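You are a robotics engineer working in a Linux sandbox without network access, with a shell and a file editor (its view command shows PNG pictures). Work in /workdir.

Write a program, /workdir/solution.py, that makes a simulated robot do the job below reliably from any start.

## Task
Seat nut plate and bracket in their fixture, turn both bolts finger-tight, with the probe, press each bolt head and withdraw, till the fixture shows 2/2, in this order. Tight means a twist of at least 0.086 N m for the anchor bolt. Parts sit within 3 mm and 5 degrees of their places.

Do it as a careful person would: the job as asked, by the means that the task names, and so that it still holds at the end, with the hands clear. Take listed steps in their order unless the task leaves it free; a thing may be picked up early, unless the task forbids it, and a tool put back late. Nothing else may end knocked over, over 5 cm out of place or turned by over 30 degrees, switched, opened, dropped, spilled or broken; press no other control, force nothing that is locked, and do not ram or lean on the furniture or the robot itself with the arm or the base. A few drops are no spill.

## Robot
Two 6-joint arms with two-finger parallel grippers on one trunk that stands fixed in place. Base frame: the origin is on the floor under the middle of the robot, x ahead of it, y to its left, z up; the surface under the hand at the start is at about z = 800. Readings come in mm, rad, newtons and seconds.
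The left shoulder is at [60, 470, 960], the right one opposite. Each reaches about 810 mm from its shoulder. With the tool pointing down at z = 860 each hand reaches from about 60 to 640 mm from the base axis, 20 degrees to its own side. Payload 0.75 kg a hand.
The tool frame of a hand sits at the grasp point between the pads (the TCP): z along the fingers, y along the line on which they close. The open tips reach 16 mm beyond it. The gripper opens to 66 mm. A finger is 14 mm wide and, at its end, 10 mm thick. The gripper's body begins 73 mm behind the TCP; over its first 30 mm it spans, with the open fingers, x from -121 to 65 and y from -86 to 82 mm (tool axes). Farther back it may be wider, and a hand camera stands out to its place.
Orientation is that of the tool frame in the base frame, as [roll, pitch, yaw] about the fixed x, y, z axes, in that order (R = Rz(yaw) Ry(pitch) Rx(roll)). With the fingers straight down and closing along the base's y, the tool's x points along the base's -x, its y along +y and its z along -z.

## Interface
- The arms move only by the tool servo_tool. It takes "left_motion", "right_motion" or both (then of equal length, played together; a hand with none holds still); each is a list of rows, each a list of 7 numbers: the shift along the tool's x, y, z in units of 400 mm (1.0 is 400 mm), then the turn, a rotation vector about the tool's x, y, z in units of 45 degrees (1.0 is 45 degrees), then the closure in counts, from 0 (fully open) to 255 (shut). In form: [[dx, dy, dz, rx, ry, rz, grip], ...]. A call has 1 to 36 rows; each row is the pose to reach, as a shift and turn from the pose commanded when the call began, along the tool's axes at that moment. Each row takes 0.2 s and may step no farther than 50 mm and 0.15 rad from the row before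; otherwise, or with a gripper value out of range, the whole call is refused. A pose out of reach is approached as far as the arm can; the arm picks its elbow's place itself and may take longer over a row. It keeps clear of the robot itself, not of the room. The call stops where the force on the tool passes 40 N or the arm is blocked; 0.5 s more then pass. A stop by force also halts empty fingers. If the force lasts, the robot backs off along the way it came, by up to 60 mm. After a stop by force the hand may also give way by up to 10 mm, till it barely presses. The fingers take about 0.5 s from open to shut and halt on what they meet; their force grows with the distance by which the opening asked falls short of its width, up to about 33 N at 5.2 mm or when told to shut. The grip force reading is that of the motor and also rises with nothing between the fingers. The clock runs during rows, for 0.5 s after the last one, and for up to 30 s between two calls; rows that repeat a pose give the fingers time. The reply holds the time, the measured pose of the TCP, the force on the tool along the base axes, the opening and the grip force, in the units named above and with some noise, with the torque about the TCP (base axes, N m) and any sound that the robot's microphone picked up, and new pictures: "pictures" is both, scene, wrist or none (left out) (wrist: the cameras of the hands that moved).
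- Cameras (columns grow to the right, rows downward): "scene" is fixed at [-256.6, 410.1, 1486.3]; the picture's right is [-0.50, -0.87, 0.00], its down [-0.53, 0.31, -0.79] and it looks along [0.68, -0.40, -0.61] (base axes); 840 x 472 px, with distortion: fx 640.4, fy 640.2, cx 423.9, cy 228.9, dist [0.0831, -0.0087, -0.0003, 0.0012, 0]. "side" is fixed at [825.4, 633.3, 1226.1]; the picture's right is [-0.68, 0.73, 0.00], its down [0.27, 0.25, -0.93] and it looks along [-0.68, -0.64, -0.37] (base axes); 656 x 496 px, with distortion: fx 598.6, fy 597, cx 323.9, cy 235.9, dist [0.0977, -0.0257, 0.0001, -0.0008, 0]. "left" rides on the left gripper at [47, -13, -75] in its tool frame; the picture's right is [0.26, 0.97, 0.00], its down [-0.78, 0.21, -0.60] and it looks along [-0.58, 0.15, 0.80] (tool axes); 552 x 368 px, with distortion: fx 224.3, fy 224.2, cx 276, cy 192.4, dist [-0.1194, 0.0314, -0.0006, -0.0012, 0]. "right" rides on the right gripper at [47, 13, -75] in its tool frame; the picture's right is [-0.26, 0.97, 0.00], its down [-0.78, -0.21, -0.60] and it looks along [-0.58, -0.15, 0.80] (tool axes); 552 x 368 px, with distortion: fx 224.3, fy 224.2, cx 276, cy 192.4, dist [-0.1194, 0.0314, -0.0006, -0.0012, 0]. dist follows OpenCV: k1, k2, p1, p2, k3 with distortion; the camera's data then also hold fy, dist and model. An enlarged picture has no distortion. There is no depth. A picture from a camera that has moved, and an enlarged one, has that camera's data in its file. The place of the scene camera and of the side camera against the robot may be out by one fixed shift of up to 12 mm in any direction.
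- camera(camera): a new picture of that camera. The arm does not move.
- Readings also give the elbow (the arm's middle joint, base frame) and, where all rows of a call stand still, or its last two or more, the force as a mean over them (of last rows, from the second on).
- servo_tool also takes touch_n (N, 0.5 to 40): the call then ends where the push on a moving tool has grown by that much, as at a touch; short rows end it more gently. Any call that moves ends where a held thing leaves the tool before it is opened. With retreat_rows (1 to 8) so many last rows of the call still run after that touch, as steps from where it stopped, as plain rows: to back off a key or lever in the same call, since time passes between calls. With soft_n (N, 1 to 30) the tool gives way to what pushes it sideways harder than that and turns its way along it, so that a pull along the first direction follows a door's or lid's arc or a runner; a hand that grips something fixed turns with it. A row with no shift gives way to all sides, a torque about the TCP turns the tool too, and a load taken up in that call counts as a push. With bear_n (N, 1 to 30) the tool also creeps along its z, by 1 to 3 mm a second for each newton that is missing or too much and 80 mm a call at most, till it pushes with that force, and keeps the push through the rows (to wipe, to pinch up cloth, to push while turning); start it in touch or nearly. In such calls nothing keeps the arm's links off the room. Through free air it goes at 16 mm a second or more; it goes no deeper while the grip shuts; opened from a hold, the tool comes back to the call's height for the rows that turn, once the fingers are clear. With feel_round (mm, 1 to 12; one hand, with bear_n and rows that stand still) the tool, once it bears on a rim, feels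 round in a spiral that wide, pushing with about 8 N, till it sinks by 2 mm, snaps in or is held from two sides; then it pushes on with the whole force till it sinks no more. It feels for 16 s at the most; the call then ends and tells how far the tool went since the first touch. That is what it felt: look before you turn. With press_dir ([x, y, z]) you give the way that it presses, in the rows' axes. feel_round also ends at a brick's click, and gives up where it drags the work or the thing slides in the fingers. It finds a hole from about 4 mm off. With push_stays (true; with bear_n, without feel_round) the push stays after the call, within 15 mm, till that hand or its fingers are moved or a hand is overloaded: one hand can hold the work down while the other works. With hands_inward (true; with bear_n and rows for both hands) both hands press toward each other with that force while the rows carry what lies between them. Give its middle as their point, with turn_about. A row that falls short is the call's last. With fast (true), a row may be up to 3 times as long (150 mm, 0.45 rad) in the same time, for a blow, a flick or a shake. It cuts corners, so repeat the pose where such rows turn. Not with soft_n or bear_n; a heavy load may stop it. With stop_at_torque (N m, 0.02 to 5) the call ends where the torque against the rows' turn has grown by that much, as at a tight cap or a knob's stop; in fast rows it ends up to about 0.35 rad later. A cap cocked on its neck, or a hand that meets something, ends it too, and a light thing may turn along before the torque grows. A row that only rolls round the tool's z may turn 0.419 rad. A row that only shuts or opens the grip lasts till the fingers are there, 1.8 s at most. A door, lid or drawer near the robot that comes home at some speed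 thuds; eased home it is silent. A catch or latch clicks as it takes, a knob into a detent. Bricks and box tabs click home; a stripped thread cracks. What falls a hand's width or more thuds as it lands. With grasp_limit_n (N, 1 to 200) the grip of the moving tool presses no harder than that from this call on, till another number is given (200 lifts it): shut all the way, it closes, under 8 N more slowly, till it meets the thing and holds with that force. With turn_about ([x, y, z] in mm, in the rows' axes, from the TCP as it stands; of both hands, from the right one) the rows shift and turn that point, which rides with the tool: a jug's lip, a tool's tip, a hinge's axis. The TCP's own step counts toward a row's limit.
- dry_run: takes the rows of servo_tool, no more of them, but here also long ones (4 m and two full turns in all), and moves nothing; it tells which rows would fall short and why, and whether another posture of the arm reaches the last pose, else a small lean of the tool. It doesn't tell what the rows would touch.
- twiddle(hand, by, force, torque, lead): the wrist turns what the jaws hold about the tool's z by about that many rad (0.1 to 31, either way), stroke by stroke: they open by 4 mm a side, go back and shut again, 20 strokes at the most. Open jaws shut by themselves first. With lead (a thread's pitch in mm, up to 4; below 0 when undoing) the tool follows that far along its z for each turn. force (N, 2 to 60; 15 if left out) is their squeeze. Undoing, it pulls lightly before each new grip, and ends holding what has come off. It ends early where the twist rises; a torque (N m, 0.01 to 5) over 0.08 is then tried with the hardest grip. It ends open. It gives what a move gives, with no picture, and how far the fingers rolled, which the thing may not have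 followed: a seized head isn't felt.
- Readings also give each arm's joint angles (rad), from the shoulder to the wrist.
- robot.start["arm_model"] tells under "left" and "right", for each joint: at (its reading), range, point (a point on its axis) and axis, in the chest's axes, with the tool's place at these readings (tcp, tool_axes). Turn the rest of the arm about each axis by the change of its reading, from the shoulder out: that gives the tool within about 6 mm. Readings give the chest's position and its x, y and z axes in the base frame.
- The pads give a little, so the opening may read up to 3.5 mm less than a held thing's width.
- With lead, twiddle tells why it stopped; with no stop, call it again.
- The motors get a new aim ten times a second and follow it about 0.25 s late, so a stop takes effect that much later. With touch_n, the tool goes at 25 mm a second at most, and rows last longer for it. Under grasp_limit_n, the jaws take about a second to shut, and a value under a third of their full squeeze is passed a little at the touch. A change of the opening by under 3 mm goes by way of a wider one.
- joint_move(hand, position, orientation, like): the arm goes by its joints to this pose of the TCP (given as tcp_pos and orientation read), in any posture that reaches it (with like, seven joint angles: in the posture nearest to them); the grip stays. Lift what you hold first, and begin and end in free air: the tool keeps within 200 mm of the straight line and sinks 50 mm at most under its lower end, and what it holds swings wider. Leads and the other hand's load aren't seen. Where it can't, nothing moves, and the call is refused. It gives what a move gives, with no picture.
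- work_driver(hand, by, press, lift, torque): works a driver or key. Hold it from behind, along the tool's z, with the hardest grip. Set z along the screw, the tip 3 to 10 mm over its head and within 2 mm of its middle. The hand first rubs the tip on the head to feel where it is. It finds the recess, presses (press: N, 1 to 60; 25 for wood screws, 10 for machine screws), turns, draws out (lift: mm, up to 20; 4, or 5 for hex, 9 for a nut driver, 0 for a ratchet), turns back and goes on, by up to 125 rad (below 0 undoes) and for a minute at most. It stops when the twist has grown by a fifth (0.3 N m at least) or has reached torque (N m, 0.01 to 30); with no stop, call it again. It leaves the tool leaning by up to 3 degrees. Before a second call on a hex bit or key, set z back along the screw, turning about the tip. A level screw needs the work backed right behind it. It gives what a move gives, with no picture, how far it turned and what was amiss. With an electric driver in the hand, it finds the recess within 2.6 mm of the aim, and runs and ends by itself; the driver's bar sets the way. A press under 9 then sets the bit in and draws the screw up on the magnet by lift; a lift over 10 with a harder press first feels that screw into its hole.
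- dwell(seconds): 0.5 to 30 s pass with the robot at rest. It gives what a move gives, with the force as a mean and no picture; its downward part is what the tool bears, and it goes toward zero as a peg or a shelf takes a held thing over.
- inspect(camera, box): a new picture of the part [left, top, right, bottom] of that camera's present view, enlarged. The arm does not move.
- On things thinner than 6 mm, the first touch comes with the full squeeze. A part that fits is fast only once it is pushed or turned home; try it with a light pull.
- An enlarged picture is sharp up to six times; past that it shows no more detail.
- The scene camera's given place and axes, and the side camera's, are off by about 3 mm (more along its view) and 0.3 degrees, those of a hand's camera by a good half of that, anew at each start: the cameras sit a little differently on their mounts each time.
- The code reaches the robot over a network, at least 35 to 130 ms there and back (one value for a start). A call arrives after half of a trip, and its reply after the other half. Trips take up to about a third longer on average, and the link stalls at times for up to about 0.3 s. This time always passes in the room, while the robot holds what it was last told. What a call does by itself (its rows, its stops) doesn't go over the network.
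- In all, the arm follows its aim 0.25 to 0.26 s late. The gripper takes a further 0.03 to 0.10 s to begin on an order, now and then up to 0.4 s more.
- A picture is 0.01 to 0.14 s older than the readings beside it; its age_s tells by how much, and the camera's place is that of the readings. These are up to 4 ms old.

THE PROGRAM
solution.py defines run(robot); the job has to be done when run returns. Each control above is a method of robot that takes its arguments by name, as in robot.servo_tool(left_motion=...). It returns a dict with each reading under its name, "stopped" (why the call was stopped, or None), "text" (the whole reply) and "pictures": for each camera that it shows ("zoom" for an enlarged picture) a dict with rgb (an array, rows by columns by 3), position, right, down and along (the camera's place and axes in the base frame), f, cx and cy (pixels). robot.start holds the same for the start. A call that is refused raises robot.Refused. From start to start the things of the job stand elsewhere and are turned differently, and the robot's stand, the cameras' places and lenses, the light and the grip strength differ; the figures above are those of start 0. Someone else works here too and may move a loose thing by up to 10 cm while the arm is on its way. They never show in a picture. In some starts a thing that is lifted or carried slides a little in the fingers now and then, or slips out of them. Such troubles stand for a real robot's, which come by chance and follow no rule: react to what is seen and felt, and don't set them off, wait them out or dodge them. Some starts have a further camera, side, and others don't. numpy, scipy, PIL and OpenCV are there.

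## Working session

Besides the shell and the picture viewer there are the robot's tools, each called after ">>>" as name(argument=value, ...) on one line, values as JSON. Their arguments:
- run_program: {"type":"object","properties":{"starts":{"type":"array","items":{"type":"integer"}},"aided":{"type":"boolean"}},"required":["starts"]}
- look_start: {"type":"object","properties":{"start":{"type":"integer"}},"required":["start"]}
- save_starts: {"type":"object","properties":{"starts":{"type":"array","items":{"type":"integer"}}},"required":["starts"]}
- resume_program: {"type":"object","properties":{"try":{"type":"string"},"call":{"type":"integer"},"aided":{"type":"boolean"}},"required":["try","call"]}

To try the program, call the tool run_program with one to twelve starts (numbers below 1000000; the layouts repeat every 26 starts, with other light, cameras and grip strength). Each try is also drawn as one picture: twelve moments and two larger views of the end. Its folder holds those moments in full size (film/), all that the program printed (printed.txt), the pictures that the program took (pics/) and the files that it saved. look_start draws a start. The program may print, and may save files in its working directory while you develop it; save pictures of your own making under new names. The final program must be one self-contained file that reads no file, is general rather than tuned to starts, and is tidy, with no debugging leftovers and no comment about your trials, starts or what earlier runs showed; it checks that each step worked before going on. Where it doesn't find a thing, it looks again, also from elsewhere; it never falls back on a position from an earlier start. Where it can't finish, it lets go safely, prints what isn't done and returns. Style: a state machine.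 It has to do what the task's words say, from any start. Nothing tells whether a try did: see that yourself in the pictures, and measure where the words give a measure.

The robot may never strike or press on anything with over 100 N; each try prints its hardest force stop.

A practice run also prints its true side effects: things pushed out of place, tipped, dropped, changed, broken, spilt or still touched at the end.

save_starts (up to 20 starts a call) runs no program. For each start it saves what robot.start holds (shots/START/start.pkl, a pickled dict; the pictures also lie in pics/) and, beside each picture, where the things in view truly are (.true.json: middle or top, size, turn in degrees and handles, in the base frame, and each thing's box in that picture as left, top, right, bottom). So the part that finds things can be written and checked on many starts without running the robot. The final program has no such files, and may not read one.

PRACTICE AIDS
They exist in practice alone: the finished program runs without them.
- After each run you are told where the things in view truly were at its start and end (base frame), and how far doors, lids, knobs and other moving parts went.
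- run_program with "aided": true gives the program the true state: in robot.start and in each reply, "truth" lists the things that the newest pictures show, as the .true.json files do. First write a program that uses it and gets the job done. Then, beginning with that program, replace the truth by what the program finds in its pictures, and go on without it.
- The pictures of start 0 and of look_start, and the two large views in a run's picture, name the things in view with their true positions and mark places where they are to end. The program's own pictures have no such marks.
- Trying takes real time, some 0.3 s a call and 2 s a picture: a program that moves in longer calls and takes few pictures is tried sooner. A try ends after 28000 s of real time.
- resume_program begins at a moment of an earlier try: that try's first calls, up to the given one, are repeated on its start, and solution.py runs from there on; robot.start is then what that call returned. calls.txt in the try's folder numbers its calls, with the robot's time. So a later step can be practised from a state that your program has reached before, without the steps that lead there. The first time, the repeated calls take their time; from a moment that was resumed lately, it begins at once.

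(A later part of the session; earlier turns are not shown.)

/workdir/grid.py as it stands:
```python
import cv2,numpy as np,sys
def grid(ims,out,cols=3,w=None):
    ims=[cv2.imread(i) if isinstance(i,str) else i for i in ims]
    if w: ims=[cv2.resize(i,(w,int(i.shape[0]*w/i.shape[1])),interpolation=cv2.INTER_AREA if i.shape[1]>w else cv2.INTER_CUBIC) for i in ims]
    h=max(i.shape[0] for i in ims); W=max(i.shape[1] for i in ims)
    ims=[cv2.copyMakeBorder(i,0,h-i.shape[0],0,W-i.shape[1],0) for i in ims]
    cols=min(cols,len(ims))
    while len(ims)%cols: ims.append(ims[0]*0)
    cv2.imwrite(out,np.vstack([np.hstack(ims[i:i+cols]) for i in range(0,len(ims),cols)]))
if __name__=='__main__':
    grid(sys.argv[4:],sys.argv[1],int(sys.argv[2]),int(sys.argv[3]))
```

```bash
cd /workdir; grep -n "stow_probe" -A45 runs/036_start57/log.txt | cut -c1-200 | head -110
```

```text
504:STATE stow_probe 514 42 min
505-   ENDFOR probe NONE hold [ -0.6   0.8 149.4] tilt 0.1
506-   ENDFOR probe [-32. 340.   0.] hold [ -0.6   0.8 149.4] tilt 0.1
507-    515 TRUTHNEW probe [322.0, 332.0, 917.0] -13.0 1
508-    516 TRUTHNEW probe [320.0, 379.0, 908.0] -10.0 1
509-    517 fit probe sup 0.72 seen 1.00 [ 0.    0.    0.07  0.   -0.05  0.07] sd [1. 1. 1. 1. 1. 1.]
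510-   SWING probe 0.72 -> 0.72 [ 0.   -0.01  0.07  0.   -0.05  0.59]
511-    517 fit probe sup 0.72 seen 1.00 [-0.   -0.    0.07  0.   -0.05  0.32] sd [1.25 0.7  1.41 1.75 2.66 2.65]
512-    518 TRUTHNEW probe [322.0, 381.0, 898.0] -10.0 0
513-    519 fit probe sup 0.71 seen 1.00 [-0.02  0.01 -0.07  0.01  0.03  0.01] sd [1. 1. 1. 1. 1. 1.]
514-   SWING probe 0.71 -> 0.71 [-0.02  0.   -0.08  0.01  0.04  0.29]
515-    519 fit probe sup 0.71 seen 1.00 [-0.02  0.01 -0.08  0.01  0.04  0.09] sd [1.25 0.7  1.41 1.75 2.66 2.62]
516-    520 TRUTHNEW probe [322.0, 381.0, 891.0] -11.0 0
517-    520 settle 0 [-0.63 -0.58 -0.25 -0.02 -0.03  0.35] -> [-0.63 -0.58 -0.25 -0.02 -0.03  0.35] z 952.7 F [-0.7 -0.7  3.5]
518-    522 fit probe sup 0.72 seen 1.00 [-3.1   1.69  0.12  0.59  1.07 -0.04] sd [1. 1. 1. 1. 1. 1.]
519-   SWING probe 0.72 -> 0.72 [-3.18  1.73  0.1   0.61  1.11  0.08]
520-    522 fit probe sup 0.72 seen 1.00 [-3.17  1.71  0.11  0.6   1.1  -0.12] sd [1.25 0.71 1.41 1.76 2.66 2.6 ]
521-    523 gap asked 43.6 got 43.5
522-    527 EXAM probe 1 here [0.8, 0.79, 0.78, 0.59] both -0.21 
523-    529 EXAM probe 2 here [0.77, 0.76, 0.76, 0.76] both 0.78 [324.7 378.  891.6] tilt 0.5
524-    529 fit probe sup 0.77 seen 1.00 [ 0.36  0.11  1.08  0.09 -0.36  0.4 ] sd [3.69 2.68 1.87 0.44 0.53 2.02]
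525-LOCATED probe [324.  378.  890.1] tilt 0.2 TRUE ([321.0, 382.0, 890.0], -10.0, 0) 4 calls 16s
526-LEG probe left cost 12.4  w 34 at [ -8.  -0. 146.] lean 56/56 30.1s
527-    530 gap asked 50.0 got 49.5
528-    532 fit probe sup 0.68 seen 0.74 [-0.08  0.53  0.89 -0.49  0.29  0.26] sd [2.73 2.66 1.23 0.35 0.39 2.75]
529-    534 fit probe sup 0.63 seen 0.70 [ 0.94  0.84  0.63 -0.08  0.03  0.19] sd [0.94 1.   0.4  0.28 0.27 2.72]
530-    535 settle 1 [ 5.13  5.55 -3.12  0.11  0.25  0.47] -> [ 0.14  0.94 -0.85 -0.06 -0.03 -0.05] z 958.1 F [-1.3  0.3  3.9]
531-    537 settle 1 [ 1.43  0.76 -0.92  0.21  0.13 -0.31] -> [ 0.54  0.1   0.71  0.2  -0.4  -0.05] z 945.4 F [-0.5 -2.5  5. ]
532-    538 fit probe sup 0.61 seen 0.65 [ 0.02 -0.23  0.4  -0.04 -0.13  1.13] sd [0.77 0.82 0.33 0.27 0.26 2.62]
533-    541 settle 3 [ 0.46  0.27  1.74  0.22 -0.48 -0.04] -> [-0.1  -0.57 -0.39 -0.34  0.01  0.16] z 946.4 F [-0.5  3.9  3.8]
534-    542 gap asked 0.0 got 33.2
535-    544 fit probe sup 0.64 seen 0.62 [-1.35 -0.32  0.68 -0.33  0.23  0.16] sd [1. 1. 1. 1. 1. 1.]
536-   SWING probe 0.64 -> 0.67 [-2.51 -1.89  0.68 -1.11  0.76  0.62]
537-    544 fit probe sup 0.64 seen 0.62 [-1.88 -0.5   0.68 -0.38  0.49  0.52] sd [1.7  1.45 1.94 3.94 4.43 3.17]
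538-   ENDFOR probe [  57. -190.   60.] hold [ -7.9  -0.1 145.3] tilt 0.7
539-    545 TRUTHNEW probe [329.0, 169.0, 934.0] -59.0 35
540-    546 TRUTHNEW probe [388.0, -52.0, 950.0] -109.0 18
541-    547 TRUTHNEW probe [417.0, -147.0, 962.0] -123.0 0
542-    548 fit probe sup 0.69 seen 0.62 [-0.3   0.37 -0.12  0.08  0.11  0.07] sd [1. 1. 1. 1. 1. 1.]
543-   SWING probe 0.69 -> 0.69 [-0.85  1.69 -0.13  0.65  0.33  0.32]
544-    548 fit probe sup 0.69 seen 0.62 [-0.34  0.58 -0.13  0.18  0.13  0.22] sd [0.6  1.5  1.22 2.94 1.27 3.12]
545-    549 TRUTHNEW probe [418.0, -148.0, 956.0] -123.0 1
546-    550 fit probe sup 0.70 seen 0.62 [-0.17  0.23 -0.01  0.04  0.04  0.04] sd [1. 1. 1. 1. 1. 1.]
547-   SWING probe 0.70 -> 0.70 [-0.19  0.27 -0.01  0.06  0.04  0.17]
548-    550 fit probe sup 0.70 seen 0.62 [-0.17  0.28 -0.01  0.06  0.04  0.1 ] sd [0.56 1.47 1.22 2.94 1.27 3.09]
549-    555 settle 4 [ 0.83 -0.39 -1.34 -0.14 -0.1   0.07] -> [ 0.48 -0.18 -0.14 -0.03  0.18  0.15] z 1006.5 F [ 17.1 -23.6  -1.8]
--
555:STATE stow_probe 566 45 min
556-    567 gap asked 0.0 got 33.1
557-    569 TRUTHNEW probe [417.0, -147.0, 948.0] -131.0 1
558-    571 gap asked 26.6 got 26.8
559-   ENDFOR probe [  57. -190.   60.] hold [ -8.1  -0.  144.2] tilt 2.5
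560-    573 fit probe sup 0.66 seen 0.64 [ 1.36 -2.62 -0.12 -1.16 -0.57  0.02] sd [1. 1. 1. 1. 1. 1.]
561-   SWING probe 0.66 -> 0.67 [ 1.64 -3.33 -0.12 -1.49 -0.69 -0.07]
562-    573 fit probe sup 0.67 seen 0.64 [ 1.44 -3.31 -0.12 -1.48 -0.6   0.02] sd [0.56 1.47 1.22 2.93 1.28 2.94]
563-    575 fit probe sup 0.67 seen 0.65 [ 0.64 -0.94  0.01 -0.09 -0.13  0.03] sd [1. 1. 1. 1. 1. 1.]
564-   SWING probe 0.67 -> 0.67 [ 0.7  -1.16  0.02 -0.19 -0.16  0.08]
565-    575 fit probe sup 0.67 seen 0.65 [ 0.6  -1.18  0.02 -0.19 -0.11  0.05] sd [0.56 1.47 1.22 2.93 1.27 2.94]
566-    580 settle 4 [ 0.04 -1.    4.39 -0.45 -0.31 -0.15] -> [ 0.48  0.04  0.66 -0.19 -0.09 -0.12] z 1004.8 F [ 15.6 -20.2  -3.5]
567-    591 fit probe sup 0.65 seen 0.64 [0.04 2.56 1.19 1.27 0.07 0.01] sd [1. 1. 1. 1. 1. 1.]
568-   SWING probe 0.65 -> 0.68 [-1.09  5.48  1.17  2.52  0.55 -0.04]
569-    591 fit probe sup 0.67 seen 0.63 [-0.94  4.31  1.14  2.    0.47  0.31] sd [0.55 1.47 1.22 2.94 1.26 2.95]
570-SETBACK the probe does not go down
571:STATE stow_probe 591 47 min
572-    592 gap asked 0.0 got 33.1
573-    596 gap asked 30.8 got 30.6
574-   ENDFOR probe [  57. -190.   60.] hold [ -8.7   0.  143.1] tilt 3.4
575-    598 fit probe sup 0.68 seen 0.63 [-0.02  1.17 -0.03  0.24 -0.06 -0.05] sd [1. 1. 1. 1. 1. 1.]
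576-   SWING probe 0.68 -> 0.69 [-0.55  2.43  0.01  0.82  0.18 -0.15]
577-    598 fit probe sup 0.68 seen 0.63 [-0.23  1.41 -0.02  0.35  0.03 -0.15] sd [0.56 1.47 1.22 2.93 1.27 2.8 ]
578-    600 fit probe sup 0.68 seen 0.63 [ 0.04  0.26 -0.02  0.04 -0.04 -0.02] sd [1. 1. 1. 1. 1. 1.]
579-   SWING probe 0.68 -> 0.69 [-0.46  1.48 -0.01  0.57  0.17 -0.08]
580-    600 fit probe sup 0.68 seen 0.63 [-0.02  0.31 -0.01  0.06 -0.02 -0.05] sd [0.55 1.47 1.22 2.94 1.27 2.73]
581-    609 settle 8 [-0.09 -1.12  1.46 -0.27 -0.16 -0.05] -> [-0.5   0.27  0.62 -0.15 -0.07  0.03] z 1003.4 F [-2.1  2.4 -1.4]
582-    617 TRUTHNEW probe [419.0, -153.0, 948.0] -132.0 5
583-    620 fit probe sup 0.48 seen 0.63 [ 0.59 -2.36  0.27  1.22  0.21  0.01] sd [1. 1. 1. 1. 1. 1.]
584-   SWING probe 0.48 -> 0.66 [  3.11 -11.97   1.71  -5.03  -1.32  -0.  ]
585-   SWUNG
586-    620 fit probe sup 0.66 seen 0.67 [ 0.2  -0.69  0.11 -0.32 -0.11 -0.19] sd [0.95 1.61 1.52 3.95 3.08 3.01]
587-SETBACK the probe does not go down
588:STATE stow_probe 620 48 min
589-    621 gap asked 0.0 got 32.7
590-    622 TRUTHNEW probe [420.0, -155.0, 965.0] -132.0 8
591-    625 gap asked 34.6 got 34.5
592-   ENDFOR probe [  57. -190.   60.] hold [ -7.4   0.  142.9] tilt 4.7
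593-    627 fit probe sup 0.67 seen 0.67 [ 0.15 -0.52 -0.02 -0.21 -0.04  0.01] sd [1. 1. 1. 1. 1. 1.]
594-   SWING probe 0.67 -> 0.67 [ 0.27 -0.68 -0.01 -0.27 -0.09  0.04]
595-    627 fit probe sup 0.67 seen 0.67 [ 0.31 -0.67 -0.01 -0.27 -0.11  0.14] sd [0.9  1.31 1.22 2.67 1.75 2.97]
596-    629 fit probe sup 0.65 seen 0.67 [-0.05 -0.19 -0.01 -0.05  0.02  0.03] sd [1. 1. 1. 1. 1. 1.]
597-   SWING probe 0.65 -> 0.65 [-0.01 -0.23 -0.01 -0.07 -0.    0.14]
598-    629 fit probe sup 0.65 seen 0.67 [ 0.03 -0.21 -0.01 -0.06 -0.02  0.11] sd [0.87 1.3  1.22 2.67 1.75 2.94]
599-    638 settle 8 [-0.96  0.38  4.55 -0.2   0.05 -0.  ] -> [ 0.47 -0.24 -0.33 -0.81 -0.5   0.07] z 1004.3 F [-12.8  22.5  -7.5]
600-    649 fit probe sup 0.50 seen 0.66 [-0.97 -1.8   0.02 -1.64 -0.25 -0.03] sd [1. 1. 1. 1. 1. 1.]
601-   SWING probe 0.50 -> 0.70 [  6.15 -11.37   2.01  -4.85  -2.6    0.08]
602-   SWUNG
603-    649 fit probe sup 0.70 seen 0.76 [ 0.08 -0.29  0.04 -0.15 -0.05  0.03] sd [1.14 1.49 1.52 3.78 3.28 3.01]
604-SETBACK the probe does not go down
605:STATE stow_probe 649 49 min
606-    650 gap asked 0.0 got 33.0
607-    654 gap asked 38.5 got 38.7
608-   ENDFOR probe NONE hold [ -6.5  -0.  142.6] tilt 4.9
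609-   ENDFOR probe [-32. 380.   0.] hold [ -6.5  -0.  142.6] tilt 4.9
610-    655 TRUTHNEW probe [369.0, 128.0, 982.0] -105.0 2
611-    656 TRUTHNEW probe [321.0, 422.0, 913.0] -87.0 2
612-    657 fit probe sup 0.68 seen 0.75 [-0.43  0.15 -0.11  0.07  0.36  0.04] sd [1. 1. 1. 1. 1. 1.]
613-   SWING probe 0.68 -> 0.69 [-0.47  0.18 -0.11  0.08  0.39  0.27]
614-    657 fit probe sup 0.69 seen 0.75 [-0.46  0.19 -0.11  0.09  0.38  0.29] sd [1.38 0.76 1.22 1.76 2.67 2.98]
615-    658 TRUTHNEW probe [322.0, 422.0, 901.0] -86.0 2
616-    659 fit probe sup 0.68 seen 0.75 [-0.13  0.06 -0.    0.   -0.03  0.01] sd [1. 1. 1. 1. 1. 1.]
617-   SWING probe 0.68 -> 0.68 [-0.18  0.05 -0.   -0.    0.    0.1 ]
```

```bash
cd /workdir; sed -n 549,555p runs/036_start57/log.txt | cut -c1-400; ls runs/036_start57/film | head -20; grep -n "stow_probe" -A60 runs/036_start65/log.txt | grep -v -E "SWING|fit probe" | cut -c1-220 | head -60
```

```text
    555 settle 4 [ 0.83 -0.39 -1.34 -0.14 -0.1   0.07] -> [ 0.48 -0.18 -0.14 -0.03  0.18  0.15] z 1006.5 F [ 17.1 -23.6  -1.8]
    556 TRUTHNEW probe [417.0, -148.0, 942.0] -123.0 2
    566 fit probe sup 0.68 seen 0.62 [ 0.12  1.9   1.09  0.71 -0.09  0.01] sd [1. 1. 1. 1. 1. 1.]
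   SWING probe 0.68 -> 0.69 [-0.36  3.21  1.08  1.28  0.12 -0.02]
    566 fit probe sup 0.68 seen 0.62 [-0.29  2.21  1.09  0.86  0.09  0.03] sd [0.56 1.47 1.22 2.93 1.28 3.06]
SETBACK the probe does not go down
STATE stow_probe 566 45 min
00_0s.png
01_46s.png
02_89s.png
03_200s.png
04_290s.png
05_434s.png
06_542s.png
07_748s.png
08_927s.png
09_1270s.png
10_1489s.png
11_1725s.png
584:STATE stow_probe 602 45 min
585-   ENDFOR probe [  58. -188.   61.] hold [ -5.7   0.2 149. ] tilt 1.1
586-    603 TRUTHNEW probe [516.0, -198.0, 971.0] 67.0 1
587-    604 fit holder sup 0.00 seen 0.00 [0. 0. 0. 0. 0. 0.] sd [1.78 1.42 0.94 0.33 0.33 0.43]
591-    606 TRUTHNEW probe [515.0, -200.0, 960.0] 66.0 1
592-    607 fit holder sup 0.00 seen 0.00 [0. 0. 0. 0. 0. 0.] sd [1.79 1.43 0.96 0.33 0.33 0.43]
596-    610 TRUTHNEW probe [516.0, -199.0, 952.0] 66.0 1
597-    610 settle 1 [-0.96 -0.19 -4.25 -0.22  0.21  0.21] -> [-0.41 -0.4  -0.95 -0.19 -0.01  0.22] z 1011.7 F [2.3 0.4 3.6]
598-    611 TRUTHNEW probe [516.0, -199.0, 942.0] 67.0 1
599-    621 fit holder sup 0.97 seen 0.04 [-0.71 -1.45 -0.21 -0.09  0.04  0.02] sd [1.83 1.48 1.01 0.34 0.35 0.43]
603-SETBACK the probe does not go down
604:STATE stow_probe 622 46 min
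605-    623 gap asked 27.0 got 26.9
606-    624 gap asked 0.0 got 32.9
607-   ENDFOR probe [  58. -188.   61.] hold [ -6.2   0.2 147.6] tilt 2.1
608-    629 fit holder sup 0.00 seen 0.00 [0. 0. 0. 0. 0. 0.] sd [1.95 1.57 1.08 0.35 0.36 0.43]
612-    632 fit holder sup 0.00 seen 0.00 [0. 0. 0. 0. 0. 0.] sd [1.96 1.58 1.1  0.35 0.36 0.43]
616-    643 settle 9 [ 0.99  1.51  0.68  0.42 -0.23 -0.07] -> [ 0.94  0.03  1.97 -0.21  0.32 -0.42] z 1007.0 F [14.6 11.3 -1.4]
617-    654 fit holder sup 0.00 seen 0.00 [0. 0. 0. 0. 0. 0.] sd [2.   1.63 1.15 0.36 0.37 0.43]
621-SETBACK the probe does not go down
622:STATE stow_probe 655 47 min
623-    656 gap asked 30.9 got 31.0
624-    657 gap asked 0.0 got 33.0
625-   ENDFOR probe [  58. -188.   61.] hold [ -7.    0.2 146.5] tilt 2.7
626-    662 fit holder sup 0.00 seen 0.00 [0. 0. 0. 0. 0. 0.] sd [2.17 1.76 1.24 0.37 0.38 0.43]
630-    665 fit holder sup 0.00 seen 0.00 [0. 0. 0. 0. 0. 0.] sd [2.17 1.75 1.26 0.37 0.39 0.43]
634-    668 settle 1 [ 0.18 -0.41 -1.99 -0.28  0.11 -0.  ] -> [ 0.01  0.22 -0.83  0.03  0.17 -0.47] z 1008.6 F [-1.7 -0.3  1.5]
635-    679 fit holder sup 0.00 seen 0.00 [0. 0. 0. 0. 0. 0.] sd [2.15 1.74 1.3  0.38 0.4  0.44]
639-SETBACK the probe does not go down
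640:STATE stow_probe 680 48 min
641-    681 gap asked 35.0 got 34.9
642-    682 gap asked 0.0 got 32.9
643-   ENDFOR probe [  58. -188.   61.] hold [ -7.8   0.3 144.9] tilt 2.5
644-    687 fit holder sup 0.00 seen 0.00 [0. 0. 0. 0. 0. 0.] sd [2.5  1.96 1.42 0.4  0.43 0.46]
648-    690 fit holder sup 0.00 seen 0.00 [0. 0. 0. 0. 0. 0.] sd [2.49 1.92 1.42 0.4  0.43 0.46]
652-    699 settle 7 [ 1.04 -0.65 -0.32 -0.11 -0.22 -0.13] -> [-0.12 -0.43 -1.03 -0.18  0.05 -0.02] z 1007.3 F [  0.8   1.3 -11.1]
653-    710 fit holder sup 0.00 seen 0.00 [0. 0. 0. 0. 0. 0.] sd [2.51 1.87 1.46 0.4  0.45 0.47]
657-SETBACK the probe does not go down
658:STATE stow_probe 711 50 min
659-    712 gap asked 38.9 got 38.5
660-    713 gap asked 0.0 got 33.1
661-   ENDFOR probe [  58. -188.   61.] hold [ -7.5   0.1 142.8] tilt 2.1
662-    717 TRUTHNEW probe [513.0, -200.0, 966.0] 92.0 1
666-    720 fit holder sup 0.00 seen 0.00 [0. 0. 0. 0. 0. 0.] sd [2.79 2.23 1.57 0.43 0.47 0.51]
670-    729 settle 7 [ 0.42 -0.59  1.1  -0.01 -0.35 -0.08] -> [ 0.5   0.1  -0.17 -0.19 -0.15 -0.57] z 1004.5 F [14.6  6.2 -2.3]
671-    740 fit holder sup 0.00 seen 0.00 [0. 0. 0. 0. 0. 0.] sd [2.76 2.19 1.58 0.43 0.48 0.53]
675-SETBACK the probe does not go down
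```

```bash
cd /workdir; ls runs/036_start57 | grep -E "f(5[4-9][0-9]|6[0-4][0-9])" | tr '\n' ' '; python grid.py v/a.jpg 3 500 runs/036_start57/f548_probe.jpg runs/036_start57/f550_probe.jpg runs/036_start57/f591_probe.jpg runs/036_start57/f620_probe.jpg runs/036_start57/f649_probe.jpg runs/036_start57/f548_holder.jpg 2>&1 | tail -1
```

```text
f544_probe.jpg f548_probe.jpg f550_probe.jpg f566_probe.jpg f573_probe.jpg f575_probe.jpg f591_probe.jpg f598_probe.jpg f600_probe.jpg f620_probe.jpg f627_probe.jpg f629_probe.jpg f649_probe.jpg AttributeError: 'NoneType' object has no attribute 'shape'
```

```bash
cd /workdir; python grid.py v/a.jpg 3 500 runs/036_start57/f550_probe.jpg runs/036_start57/f566_probe.jpg runs/036_start57/f620_probe.jpg runs/036_start65/f607_probe.jpg runs/036_start65/f621_probe.jpg runs/036_start65/f621_holder.jpg 2>&1 | tail -1; cat shots/0/pics/*scene.true.json | head -c 2500; for s in 59 60 63 64 66 67; do echo "== $s"; grep -n "stow_probe" -A70 runs/036_start$s/log.txt | grep -E "TRUTHNEW probe|SETBACK|ENDFOR|fit holder" | cut -c1-130 | tail -n 22 | awk -F'sd' '{print $1}' | sed -e 's/TRUTHNEW probe//' | cut -d- -f2- | tr '\n' ';' | tr -s ' ' | cut -c1-1300; echo; done
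```

```text
AttributeError: 'NoneType' object has no attribute 'shape'
{"time_s": 0.0, "things": [{"name": "nut plate", "centre": [358.0, 317.0, 807.0], "size": [100.0, 24.0, 14.0], "yaw": -150.0, "tilt": 0, "foot_top_z": [800.0, 814.0], "box": [224, 338, 292, 385]}, {"name": "anchor bracket", "centre": [468.0, 298.0, 819.0], "size": [170.0, 62.0, 38.0], "yaw": -97.0, "tilt": 0, "foot_top_z": [800.0, 838.0], "box": [184, 274, 306, 338]}, {"name": "anchor bolt", "centre": [328.0, -121.0, 813.0], "size": [22.0, 22.0, 26.0], "yaw": -2.0, "tilt": 0, "foot_top_z": [800.0, 826.0], "box": [522, 255, 536, 272]}, {"name": "anchor bolt", "centre": [259.0, 26.0, 811.0], "size": [22.0, 22.0, 26.0], "yaw": 131.0, "tilt": 112, "foot_top_z": [793.0, 830.0], "box": [468, 317, 486, 336]}, {"name": "probe", "centre": [456.0, 145.0, 890.0], "size": [34.0, 34.0, 180.0], "yaw": -64.0, "tilt": 0, "foot_top_z": [800.0, 980.0], "box": [322, 180, 351, 253]}, {"name": "bracket fixture", "centre": [358.0, 140.0, 844.0], "size": [210.0, 135.0, 88.0], "yaw": -90.0, "tilt": 0, "foot_top_z": [800.0, 888.0], "box": [290, 235, 459, 376]}, {"name": "bolt block", "centre": [305.0, -50.0, 811.0], "size": [80.0, 32.0, 22.0], "yaw": -90.0, "tilt": 0, "foot_top_z": [800.0, 822.0], "box": [473, 269, 528, 309]}, {"name": "right nest clamp", "centre": [605.0, -101.0, 882.0], "handles": [[605.0, -94.0, 904.0]], "moves": "turns", "axis": [0.0, 0.0, 1.0], "pivot": [605.0, -134.0, 862.0], "now": 0.0, "shut_open": [0.0, 100.0], "box": [416, 129, 444, 172]}, {"name": "shop rag", "centre": [373.0, -292.0, 801.0], "corners": [[476.0, -382.0, 801.0], [461.0, -185.0, 801.0], [263.0, -199.0, 801.0], [278.0, -396.0, 801.0]], "top_z": 802.0, "box": [511, 181, 676, 278]}, {"name": "right bench drawer", "centre": [390.0, 100.0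, 677.0], "handles": [[207.0, 100.0, 700.0]], "moves": "slides", "axis": [-1.0, 0.0, 0.0], "now": 0.0, "shut_open": [0.0, 330.0], "box": [250, 313, 586, 475]}, {"name": "left nest clamp", "centre": [605.0, 381.0, 882.0], "handles": [[605.0, 374.0, 904.0]], "moves": "turns", "axis": [0.0, 0.0, -1.0], "pivot": [605.0, 414.0, 862.0], "now": 0.0, "shut_open": [0.0, 100.0], "box": [136, 216, 178, 256]}, {"name": "seat pan", "centre": [630.0, 140.0, 843.0], "size": [486.0, 187.0, 36.0], "yaw": -90.0, "tilt": 0, "foot_top_z": [825.0, 861.0], "box": [152, 141, 440, 267]}]}== 59
 ENDFOR probe [ 55. -191. 60.] hold [ -2.6 -0.9 149.4] tilt 0.2; 530 [415.0, -248.0, 970.0] 52.0 1; 531 fit holder sup 0.87 seen 0.52 [ 0.69 -0.63 -0.01 -0.12 -0.04 -0.36] ; 533 [416.0, -250.0, 959.0] 52.0 1; 534 fit holder sup 0.88 seen 0.55 [ 0.06 0. -0.13 -0.04 0.02 -0.05] ; 536 [414.0, -249.0, 951.0] 52.0 1; 540 [414.0, -249.0, 941.0] 53.0 0; 541 [415.0, -249.0, 930.0] 52.0 1; 542 [414.0, -250.0, 919.0] 52.0 1; 543 [415.0, -249.0, 909.0] 52.0 1; 545 [415.0, -250.0, 903.0] 52.0 1; 549 fit holder sup 0.83 seen 0.70 [ 0.05 0.28 0.23 -0.05 0.04 0.01] ;

== 60
 ENDFOR probe [ 60. -190. 60.] hold [ -3.4 4.8 148.4] tilt 0.5; 774 [416.0, -50.0, 962.0] 145.0 0; 775 fit holder sup 0.96 seen 0.04 [-1.83 -0.01 -0.21 0.01 0.1 0.02] ; 777 [418.0, -49.0, 953.0] 145.0 0; 778 fit holder sup 0.95 seen 0.04 [-1.7 0.01 -0.09 0.02 -0.02 -0.01] ; 786 [415.0, -50.0, 936.0] 145.0 0; 787 [415.0, -49.0, 921.0] 145.0 0; 788 [415.0, -49.0, 906.0] 145.0 0; 789 [415.0, -50.0, 899.0] 145.0 0; 795 fit holder sup 0.90 seen 0.33 [-1.88 0.38 0.46 -0.19 -0.01 -0.01] ;

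== 63
 602 [387.0, -115.0, 972.0] -133.0 1; 603 [409.0, -201.0, 971.0] -142.0 1; 604 fit holder sup 0.00 seen 0.00 [0. 0. 0. 0. 0. 0.] ; 633 [413.0, -195.0, 960.0] -140.0 1; ENDFOR probe [ 54. -191. 60.] hold [ -0.7 -7.6 146.2] tilt 1.4; 636 fit holder sup 0.95 seen 0.09 [ 3.78 0.03 -0.29 -0.16 -0.27 -0.09] ; 639 fit holder sup 0.97 seen 0.09 [ 3.67 0.06 -0.56 -0.08 -0.2 -0.01] ; 654 fit holder sup 0.96 seen 0.05 [ 2.78 0.31 0.29 -0.04 -0.24 0.03] ;SETBACK the probe does not go down; ENDFOR probe [ 54. -191. 60.] hold [ -0.8 -8.5 144.3] tilt 3.5; 662 fit holder sup 0.00 seen 0.00 [0. 0. 0. 0. 0. 0.] ; 665 fit holder sup 0.00 seen 0.00 [0. 0. 0. 0. 0. 0.] ; 668 [412.0, -200.0, 948.0] -111.0 1; 679 fit holder sup 0.00 seen 0.00 [0. 0. 0. 0. 0. 0.] ;SETBACK the probe does not go down; ENDFOR probe [ 54. -191. 60.] hold [ -0.6 -8.2 140.9] tilt 3.7; 687 fit holder sup 0.00 seen 0.00 [0. 0. 0. 0. 0. 0.] ; 690 fit holder sup 0.00 seen 0.00 [0. 0. 0. 0. 0. 0.] ; 699 [412.0, -202.0, 925.0] -156.0 1; 700 [413.0, -202.0, 914.0] -156.0 1; 701 [412.0, -201.0, 902.0] -156.0 1; 704 fit holder sup 0.88 seen 0.28 [ 2.37 0.98 -0.89 -0.36 0.1 -0.02] ;

== 64
 ENDFOR probe [ 56. -190. 60.] hold [ 0.7 -0.1 159.7] tilt 0.5; 559 [415.0, -199.0, 972.0] 35.0 1; 560 fit holder sup 0.92 seen 0.53 [ 2.18 -0.56 -0.14 -0.08 -0.11 -0.41] ; 562 [417.0, -200.0, 961.0] 34.0 1; 563 fit holder sup 0.90 seen 0.56 [ 0.5 0.29 -0.66 0.01 0.03 -0.08] ; 565 [416.0, -200.0, 952.0] 34.0 0; 572 [416.0, -201.0, 939.0] 34.0 0; 573 [416.0, -199.0, 928.0] 34.0 0; 574 [416.0, -199.0, 918.0] 34.0 0; 575 [416.0, -199.0, 906.0] 34.0 0; 577 [416.0, -200.0, 899.0] 34.0 0; 579 fit holder sup 0.85 seen 0.68 [ 0.42 0.65 -0.13 -0.03 0.01 0. ] ;

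== 66
 576 [324.0, 477.0, 900.0] -103.0 1; 578 [323.0, 476.0, 894.0] -103.0 1; 631 [324.0, 470.0, 890.0] -103.0 2; 632 [322.0, 465.0, 905.0] -104.0 3; ENDFOR probe [ 56. -191. 61.] hold [ -2.5 5.8 148.6] tilt 3.7; 634 [370.0, 179.0, 1001.0] -137.0 2; 635 [413.0, -52.0, 953.0] -162.0 1; 636 fit holder sup 0.94 seen 0.03 [-2.04 0.2 -0.74 0.07 0.14 -0.04] ; 639 fit holder sup 0.00 seen 0.00 [0. 0. 0. 0. 0. 0.] ; 645 [416.0, -51.0, 942.0] -162.0 1; 655 fit holder sup 0.00 seen 0.00 [0. 0. 0. 0. 0. 0.] ;SETBACK the probe does not go down; 658 [418.0, -51.0, 959.0] -162.0 0; ENDFOR probe [ 56. -191. 61.] hold [ -2.9 6.4 155.6] tilt 2.8; 663 fit holder sup 0.00 seen 0.00 [0. 0. 0. 0. 0. 0.] ; 666 fit holder sup 0.00 seen 0.00 [0. 0. 0. 0. 0. 0.] ; 668 [417.0, -48.0, 951.0] -162.0 0; 678 [416.0, -50.0, 936.0] -162.0 0; 679 [416.0, -51.0, 927.0] -162.0 0; 680 [416.0, -50.0, 914.0] -162.0 0; 681 [416.0, -50.0, 900.0] -162.0 0; 684 fit holder sup 0.87 seen 0.21 [-1.72 -0.06 -0.85 -0.05 0.02 -0.14] ;

== 67
 ENDFOR probe [ 54. -189. 61.] hold [ -1.2 -1.1 150. ] tilt 0.2; 570 [413.0, -347.0, 971.0] -28.0 1; 571 fit holder sup 0.91 seen 0.53 [ 0.89 -0.83 0.54 -0.02 0.04 -0.17] ; 573 [417.0, -349.0, 959.0] -28.0 1; 574 fit holder sup 0.92 seen 0.53 [-0.29 -0.26 0.18 0.04 0.11 -0.01] ; 576 [418.0, -351.0, 952.0] -27.0 1; 585 [416.0, -348.0, 942.0] -27.0 1; 595 fit holder sup 0.93 seen 0.46 [-0.5 -0.11 -0.05 0.09 0.13 0.01] ;SETBACK the probe does not go down; ENDFOR probe [ 54. -189. 61.] hold [ -0.5 -0.7 148.7] tilt 0.4; 602 fit holder sup 0.91 seen 0.51 [ 0.53 -0.25 0.37 -0.04 -0.04 0.02] ; 605 fit holder sup 0.93 seen 0.46 [-0.13 0.11 0.21 -0.04 0.07 0.05] ; 622 [414.0, -350.0, 926.0] -27.0 0; 623 [415.0, -349.0, 914.0] -27.0 0; 624 [415.0, -349.0, 901.0] -27.0 0; 627 fit holder sup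 0.90 seen 0.56 [-0.27 -0.98 0.38 -0.06 0.01 -0.15] ;
```

View /workdir/v/a.jpg

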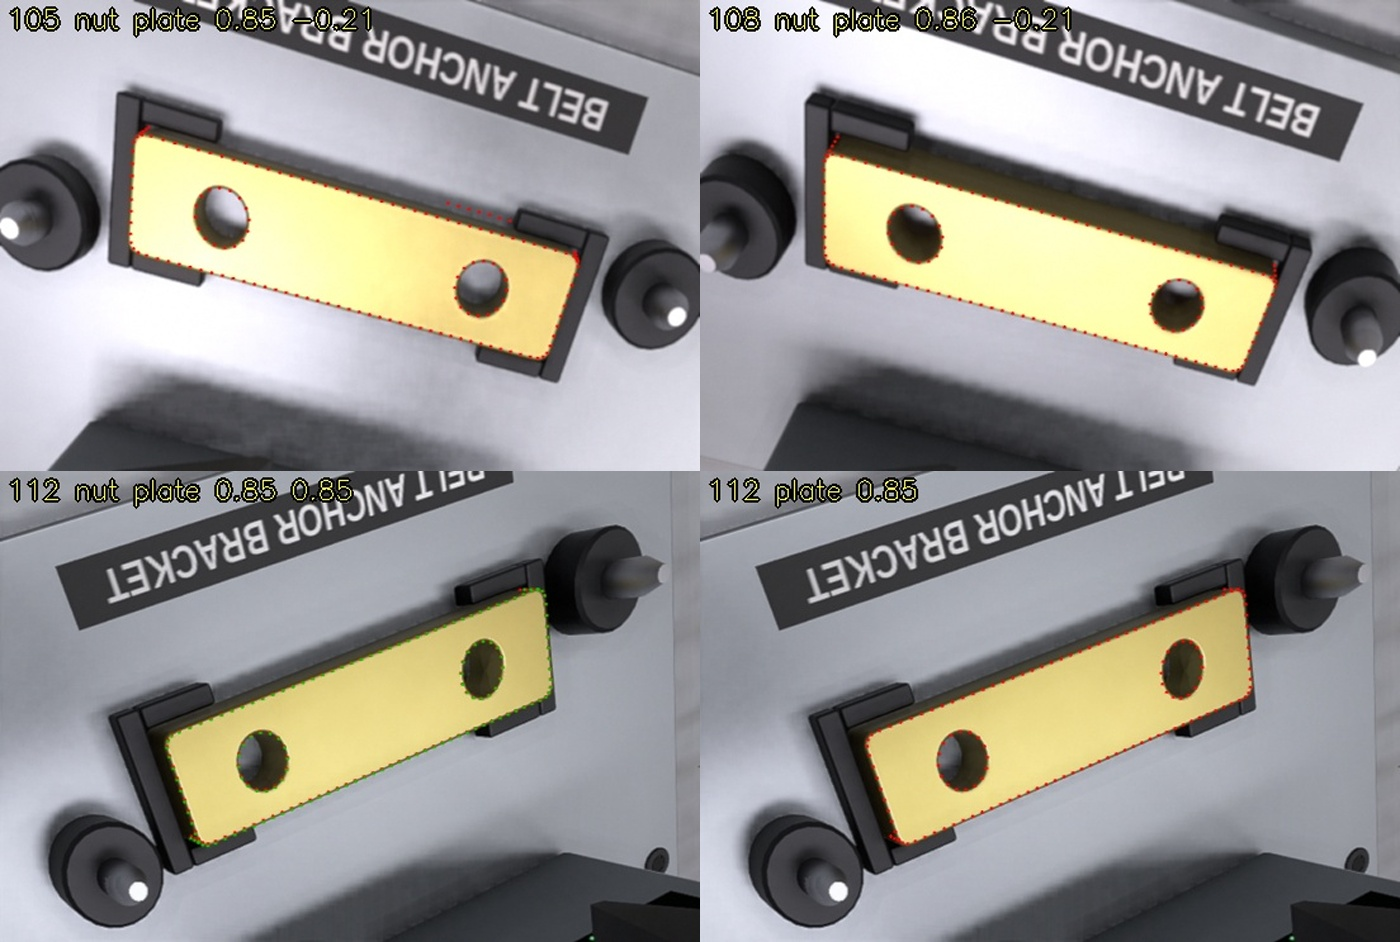

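```bash
cd /workdir; ls runs/036_start65 | grep -E "f6[0-2]" | tr '\n' ' '; ls runs/036_start67 | grep -E "f5[7-9]" | tr '\n' ' '; python grid.py v/a.jpg 3 500 runs/036_start57/f550_probe.jpg runs/036_start57/f566_probe.jpg runs/036_start65/f621_holder.jpg runs/036_start67/f574_holder.jpg runs/036_start67/f595_holder.jpg runs/036_start61/f043_exam.jpg 2>&1 | tail -1
```

```text
f600_probe.jpg f604_holder.jpg f605_probe.jpg f607_holder.jpg f608_probe.jpg f621_holder.jpg f622_probe.jpg f629_holder.jpg f571_holder.jpg f572_probe.jpg f574_holder.jpg f575_probe.jpg f595_holder.jpg f596_probe.jpg 
```

View /workdir/v/a.jpg

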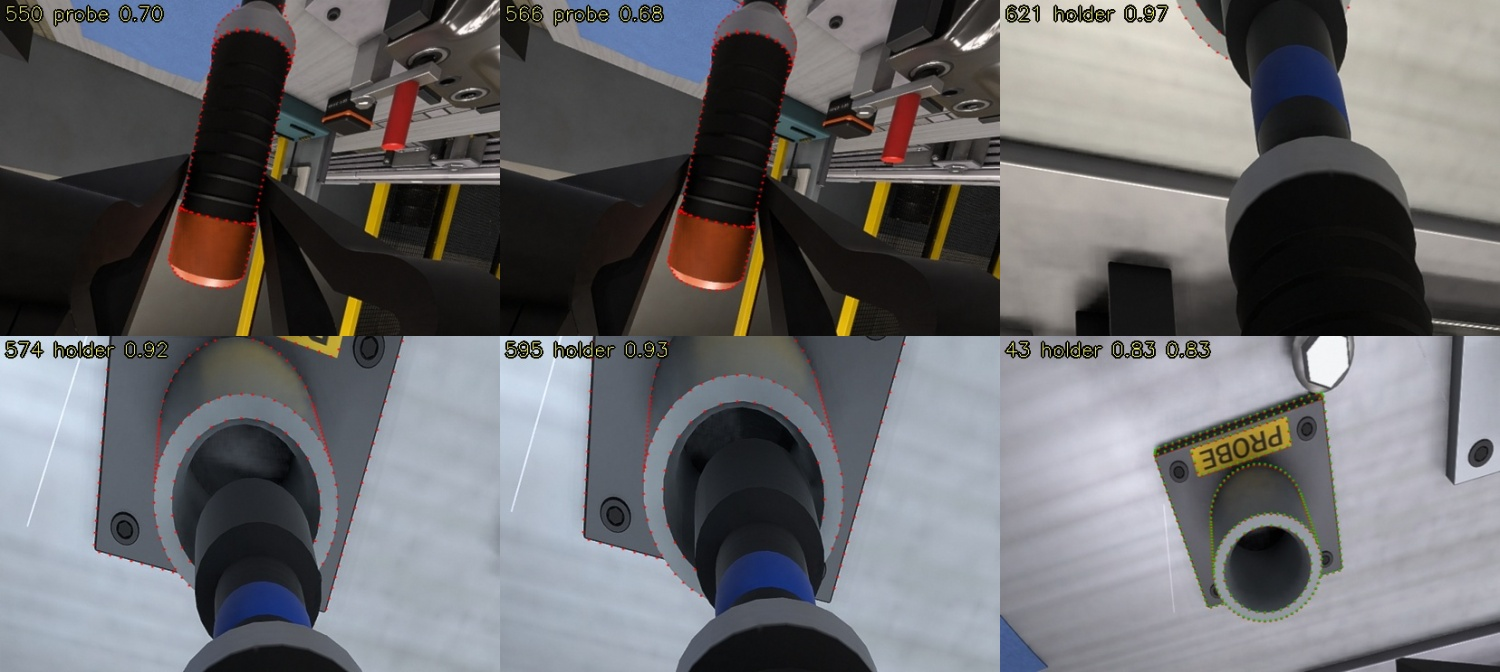

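```bash
cd /workdir; grep -n "STATE start_bolt" -A400 runs/036_start52/log.txt | grep -v -E "fit (fix|brack)" | sed -e 's/ sd \[.*//' | cut -c1-190 | tr -s ' ' | head -120
```

```text
187:STATE start_bolt 215 27 min
188-HOLE second bolt [-11.12 44.55 14.31] 21.07065209292261 ([259.0, 26.0, 811.0], 131.0, 112)
189-LEG second bolt left cost 0.5 w 16 at [ 0. -1. 36.] lean 9/13 2.0s
190- 216 gap asked 32.0 got 32.4
191- 219 fit bolt sup 0.22 seen 0.84 [ 7.05 5.09 0.26 9.4 -10.1 7.83]
192- 220 fit bolt sup 0.24 seen 0.78 [ 2.78 4. -0.65 -3.05 -8.44 3.85]
193-SETBACK the second bolt is not where it was
194:STATE start_bolt 220 27 min
195- 221 gap asked 36.4 got 36.6
196- 224 gap asked 66.0 got 65.8
198- 227 EXAM second bolt 1 here [np.float64(0.57), np.float64(0.57), np.float64(0.56), np.float64(0.56)] both -0.21 
200- 230 EXAM second bolt 2 here [np.float64(0.49), -0.21, -0.21, -0.21] both -0.21 
202- 233 EXAM second bolt 3 here [np.float64(0.47), -0.21, -0.21, -0.21] both -0.21 
204- 236 EXAM second bolt 4 here [np.float64(0.62), -0.21, -0.21, -0.21] both -0.21 
205- SCAN second bolt [([368, 172, 823], 0.52, 0.21), ([305, 162, 823], 0.33, 0.81), ([292, 146, 814], 0.32, 0.85), ([292, 155, 820], 0.31, 1.0), ([291, 193, 817], 0.25, 0.92)]
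207- 241 EXAM second bolt 1 here [np.float64(0.2), np.float64(0.19), np.float64(0.17), -0.21] both -0.21 
209- 244 EXAM second bolt 2 here [np.float64(0.36), np.float64(0.32), np.float64(0.31), np.float64(0.29)] both -0.21 
210- SCAN second bolt [([302, 143, 818], 0.56, 0.78), ([401, 247, 824], 0.42, 1.0), ([488, 357, 810], 0.42, 1.0), ([300, 196, 817], 0.4, 0.78), ([501, 146, 810], 0.37, 0.9)]
212- 251 EXAM second bolt 1 here [0.46, 0.34, 0.32, 0.32] both -0.21 
214- 254 EXAM second bolt 2 here [0.46, 0.38, 0.27, 0.27] both 0.33 [302.4 142.6 820.7] tilt 78.5
216- 257 EXAM second bolt 1 here [np.float64(0.51), np.float64(0.5), 0.46, 0.38] both -0.21 
218- 260 EXAM second bolt 2 here [np.float64(0.66), np.float64(0.66), np.float64(0.66), np.float64(0.65)] both -0.21 
220- 263 EXAM second bolt 3 here [np.float64(0.64), np.float64(0.63), np.float64(0.63), np.float64(0.63)] both -0.21 
222- 266 EXAM second bolt 4 here [np.float64(0.67), np.float64(0.65), np.float64(0.65), np.float64(0.63)] both -0.21 
223- SCAN second bolt [([289, 111, 817], 0.38, 0.99), ([290, 113, 814], 0.37, 0.87), ([388, 175, 873], 0.34, 0.73), ([302, 195, 818], 0.28, 0.8), ([298, 190, 827], 0.25, 0.79)]
225- 275 EXAM second bolt 1 here [0.35, 0.34, 0.34, 0.31] both -0.21 
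227- 278 EXAM second bolt 2 here [np.float64(0.36), 0.35, np.float64(0.31), np.float64(0.27)] both 0.23 [295.2 110.4 823.7] tilt 105.0
228- SCAN second bolt [([321, 216, 812], np.float64(0.61), 0.45), ([321, 216, 812], np.float64(0.6), 0.45), ([392, 161, 871], 0.46, 0.59), ([289, 155, 819], 0.37, 0.99), ([289, 125, 819], 
230- 285 EXAM second bolt 1 here [-0.21, -0.21, -0.21, -0.21] both -0.21 
232- 288 EXAM second bolt 2 here [-0.21, -0.21, -0.21, -0.21] both -0.21 
234- 291 EXAM second bolt 1 here [np.float64(0.47), np.float64(0.43), np.float64(0.39), np.float64(0.38)] both -0.21 
236- 294 EXAM second bolt 2 here [np.float64(0.4), np.float64(0.38), np.float64(0.36), np.float64(0.31)] both -0.21 
237- SCAN second bolt [([255, 32, 814], 0.54, 0.68), ([404, 245, 821], 0.46, 1.0), ([497, -139, 815], 0.41, 0.95), ([257, 35, 812], 0.4, 0.86), ([509, 427, 836], 0.38, 1.0)]
238- 307 EXAM second bolt 1 here [0.44, 0.44, 0.42, 0.42] both -0.21 
239- 309 EXAM second bolt 2 here [0.61, 0.58, 0.58, 0.56] both 0.52 [253. 26.8 813.9] tilt 111.2
240- 311 EXAM second bolt 3 here [0.54, 0.53, 0.53, 0.52] both 0.55 [253.7 26.8 813.1] tilt 111.4
241- 311 fit bolt sup 0.52 seen 1.00 [-0.79 -0.09 0.65 1.79 -2.65 -1.55]
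242-LOCATED second bolt [253.3 27.2 812.1] tilt 112.6 TRUE ([259.0, 26.0, 811.0], 131.0, 112) 87 calls 583s
243-HOLE second bolt [ -91.01 -146.5 -18.99] 112.56177371798184 ([259.0, 26.0, 811.0], 131.0, 112)
244-LEG second bolt left cost 13.8 interim w 16 at [14. 1. 25.] lean 16/29 13.0s
245- 312 gap asked 32.0 got 32.7
246- 315 fit bolt sup 0.66 seen 1.00 [-2.53 0.06 1.84 -3.27 4.66 0.17]
247- 317 fit bolt sup 0.67 seen 1.00 [-0.47 0.81 -0.71 -1.57 2.79 2.37]
248- 318 settle 1 [ 0.83 1.35 -7.35 -0.09 0.1 0.36] -> [ 0.16 -0.95 1.52 -0.85 0.1 -0.02] z 839.9 F [ 0. -2.4 5.6]
249- 324 settle 5 [-0.87 0.15 -0.78 -0.1 0.18 -0.32] -> [-0.87 0.34 0.13 -0.07 -0.81 0.09] z 821.9 F [-4.5 10.9 1.4]
250- 325 fit bolt sup 0.68 seen 1.00 [-0. 0.72 -0.98 -1.17 2.07 1.89]
251- 327 settle 2 [-0.91 0.33 0.02 -0.17 -0.69 0.39] -> [ 0.06 -0.21 0.02 -0.22 -0.98 -0.2 ] z 822.1 F [-4.3 17. 1.1]
252- 328 gap asked 0.0 got 13.4
253- 329 TRUTHNEW anchor bolt [288.0, 25.0, 811.0] 125.0 112
254- 329 servo_tool TEXT ['stopped in row 4 (left hand): the held thing left the tool; the commanded pose is now the measured one']
255-SETBACK the left arm stopped in row 4 (left hand): the held thing left the tool; the commanded pose is now the measured one
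256:STATE start_bolt 329 38 min
257- 330 gap asked 0.0 got 0.0
258- 334 gap asked 66.0 got 65.8
259- 336 EXAM second bolt 1 here [0.37, 0.34, 0.33, 0.33] both -0.21 
260- 338 EXAM second bolt 2 here [0.37, 0.33, 0.31, 0.28] both 0.29 [271.2 29.6 802.9] tilt 42.7
261- SCAN second bolt [([281, 29, 811], 0.62, 1.0), ([281, 29, 811], 0.62, 1.0), ([281, 29, 811], 0.62, 1.0), ([281, 29, 811], 0.62, 1.0), ([281, 29, 809], 0.6, 1.0)]
262- 342 EXAM second bolt 1 here [np.float64(0.63), np.float64(0.62), np.float64(0.6), 0.56] both -0.21 
264- 345 EXAM second bolt 2 here [np.float64(0.67), np.float64(0.65), np.float64(0.65), np.float64(0.64)] both 0.52 [281.7 28.6 815.1] tilt 111.2
266- 348 EXAM second bolt 3 here [np.float64(0.66), np.float64(0.65), np.float64(0.63), np.float64(0.61)] both 0.52 [281.7 28.6 815.1] tilt 111.2
268- 351 EXAM second bolt 4 here [np.float64(0.65), np.float64(0.65), np.float64(0.65), np.float64(0.64)] both 0.52 [281.9 27.7 814.7] tilt 111.2
269- 351 fit bolt sup 0.50 seen 0.95 [-0.65 -2.54 -2.91 0.01 -2. 0.63]
270-LOCATED second bolt [280.8 25.2 811.4] tilt 114.9 TRUE ([288.0, 25.0, 811.0], 125.0, 112) 17 calls 118s
271-HOLE second bolt [ -63.37 -147.42 -20.21] 114.86642708347381 ([288.0, 25.0, 811.0], 125.0, 112)
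272-SETBACK there is no way to grip the second bolt
273:STATE start_bolt 351 41 min
274- 352 gap asked 10.0 got 10.1
275- 355 gap asked 66.0 got 65.8
276-HOLE second bolt [ -63.37 -147.42 -20.21] 114.86642708347381 ([288.0, 25.0, 811.0], 125.0, 112)
277-SETBACK there is no way to grip the second bolt
278:STATE start_bolt 355 42 min
279- 356 gap asked 14.1 got 14.1
280- 359 gap asked 66.0 got 65.8
281-HOLE second bolt [ -63.37 -147.42 -20.21] 114.86642708347381 ([288.0, 25.0, 811.0], 125.0, 112)
282-SETBACK there is no way to grip the second bolt
283:STATE start_bolt 359 43 min
284- 360 gap asked 18.1 got 17.8
285- 363 gap asked 66.0 got 65.8
286-HOLE second bolt [ -63.37 -147.42 -20.21] 114.86642708347381 ([288.0, 25.0, 811.0], 125.0, 112)
287-SETBACK there is no way to grip the second bolt
288:STATE start_bolt 363 44 min
289- 364 gap asked 21.8 got 22.0
290- 367 gap asked 66.0 got 65.8
291-HOLE second bolt [ -63.37 -147.42 -20.21] 114.86642708347381 ([288.0, 25.0, 811.0], 125.0, 112)
292-SETBACK there is no way to grip the second bolt
```

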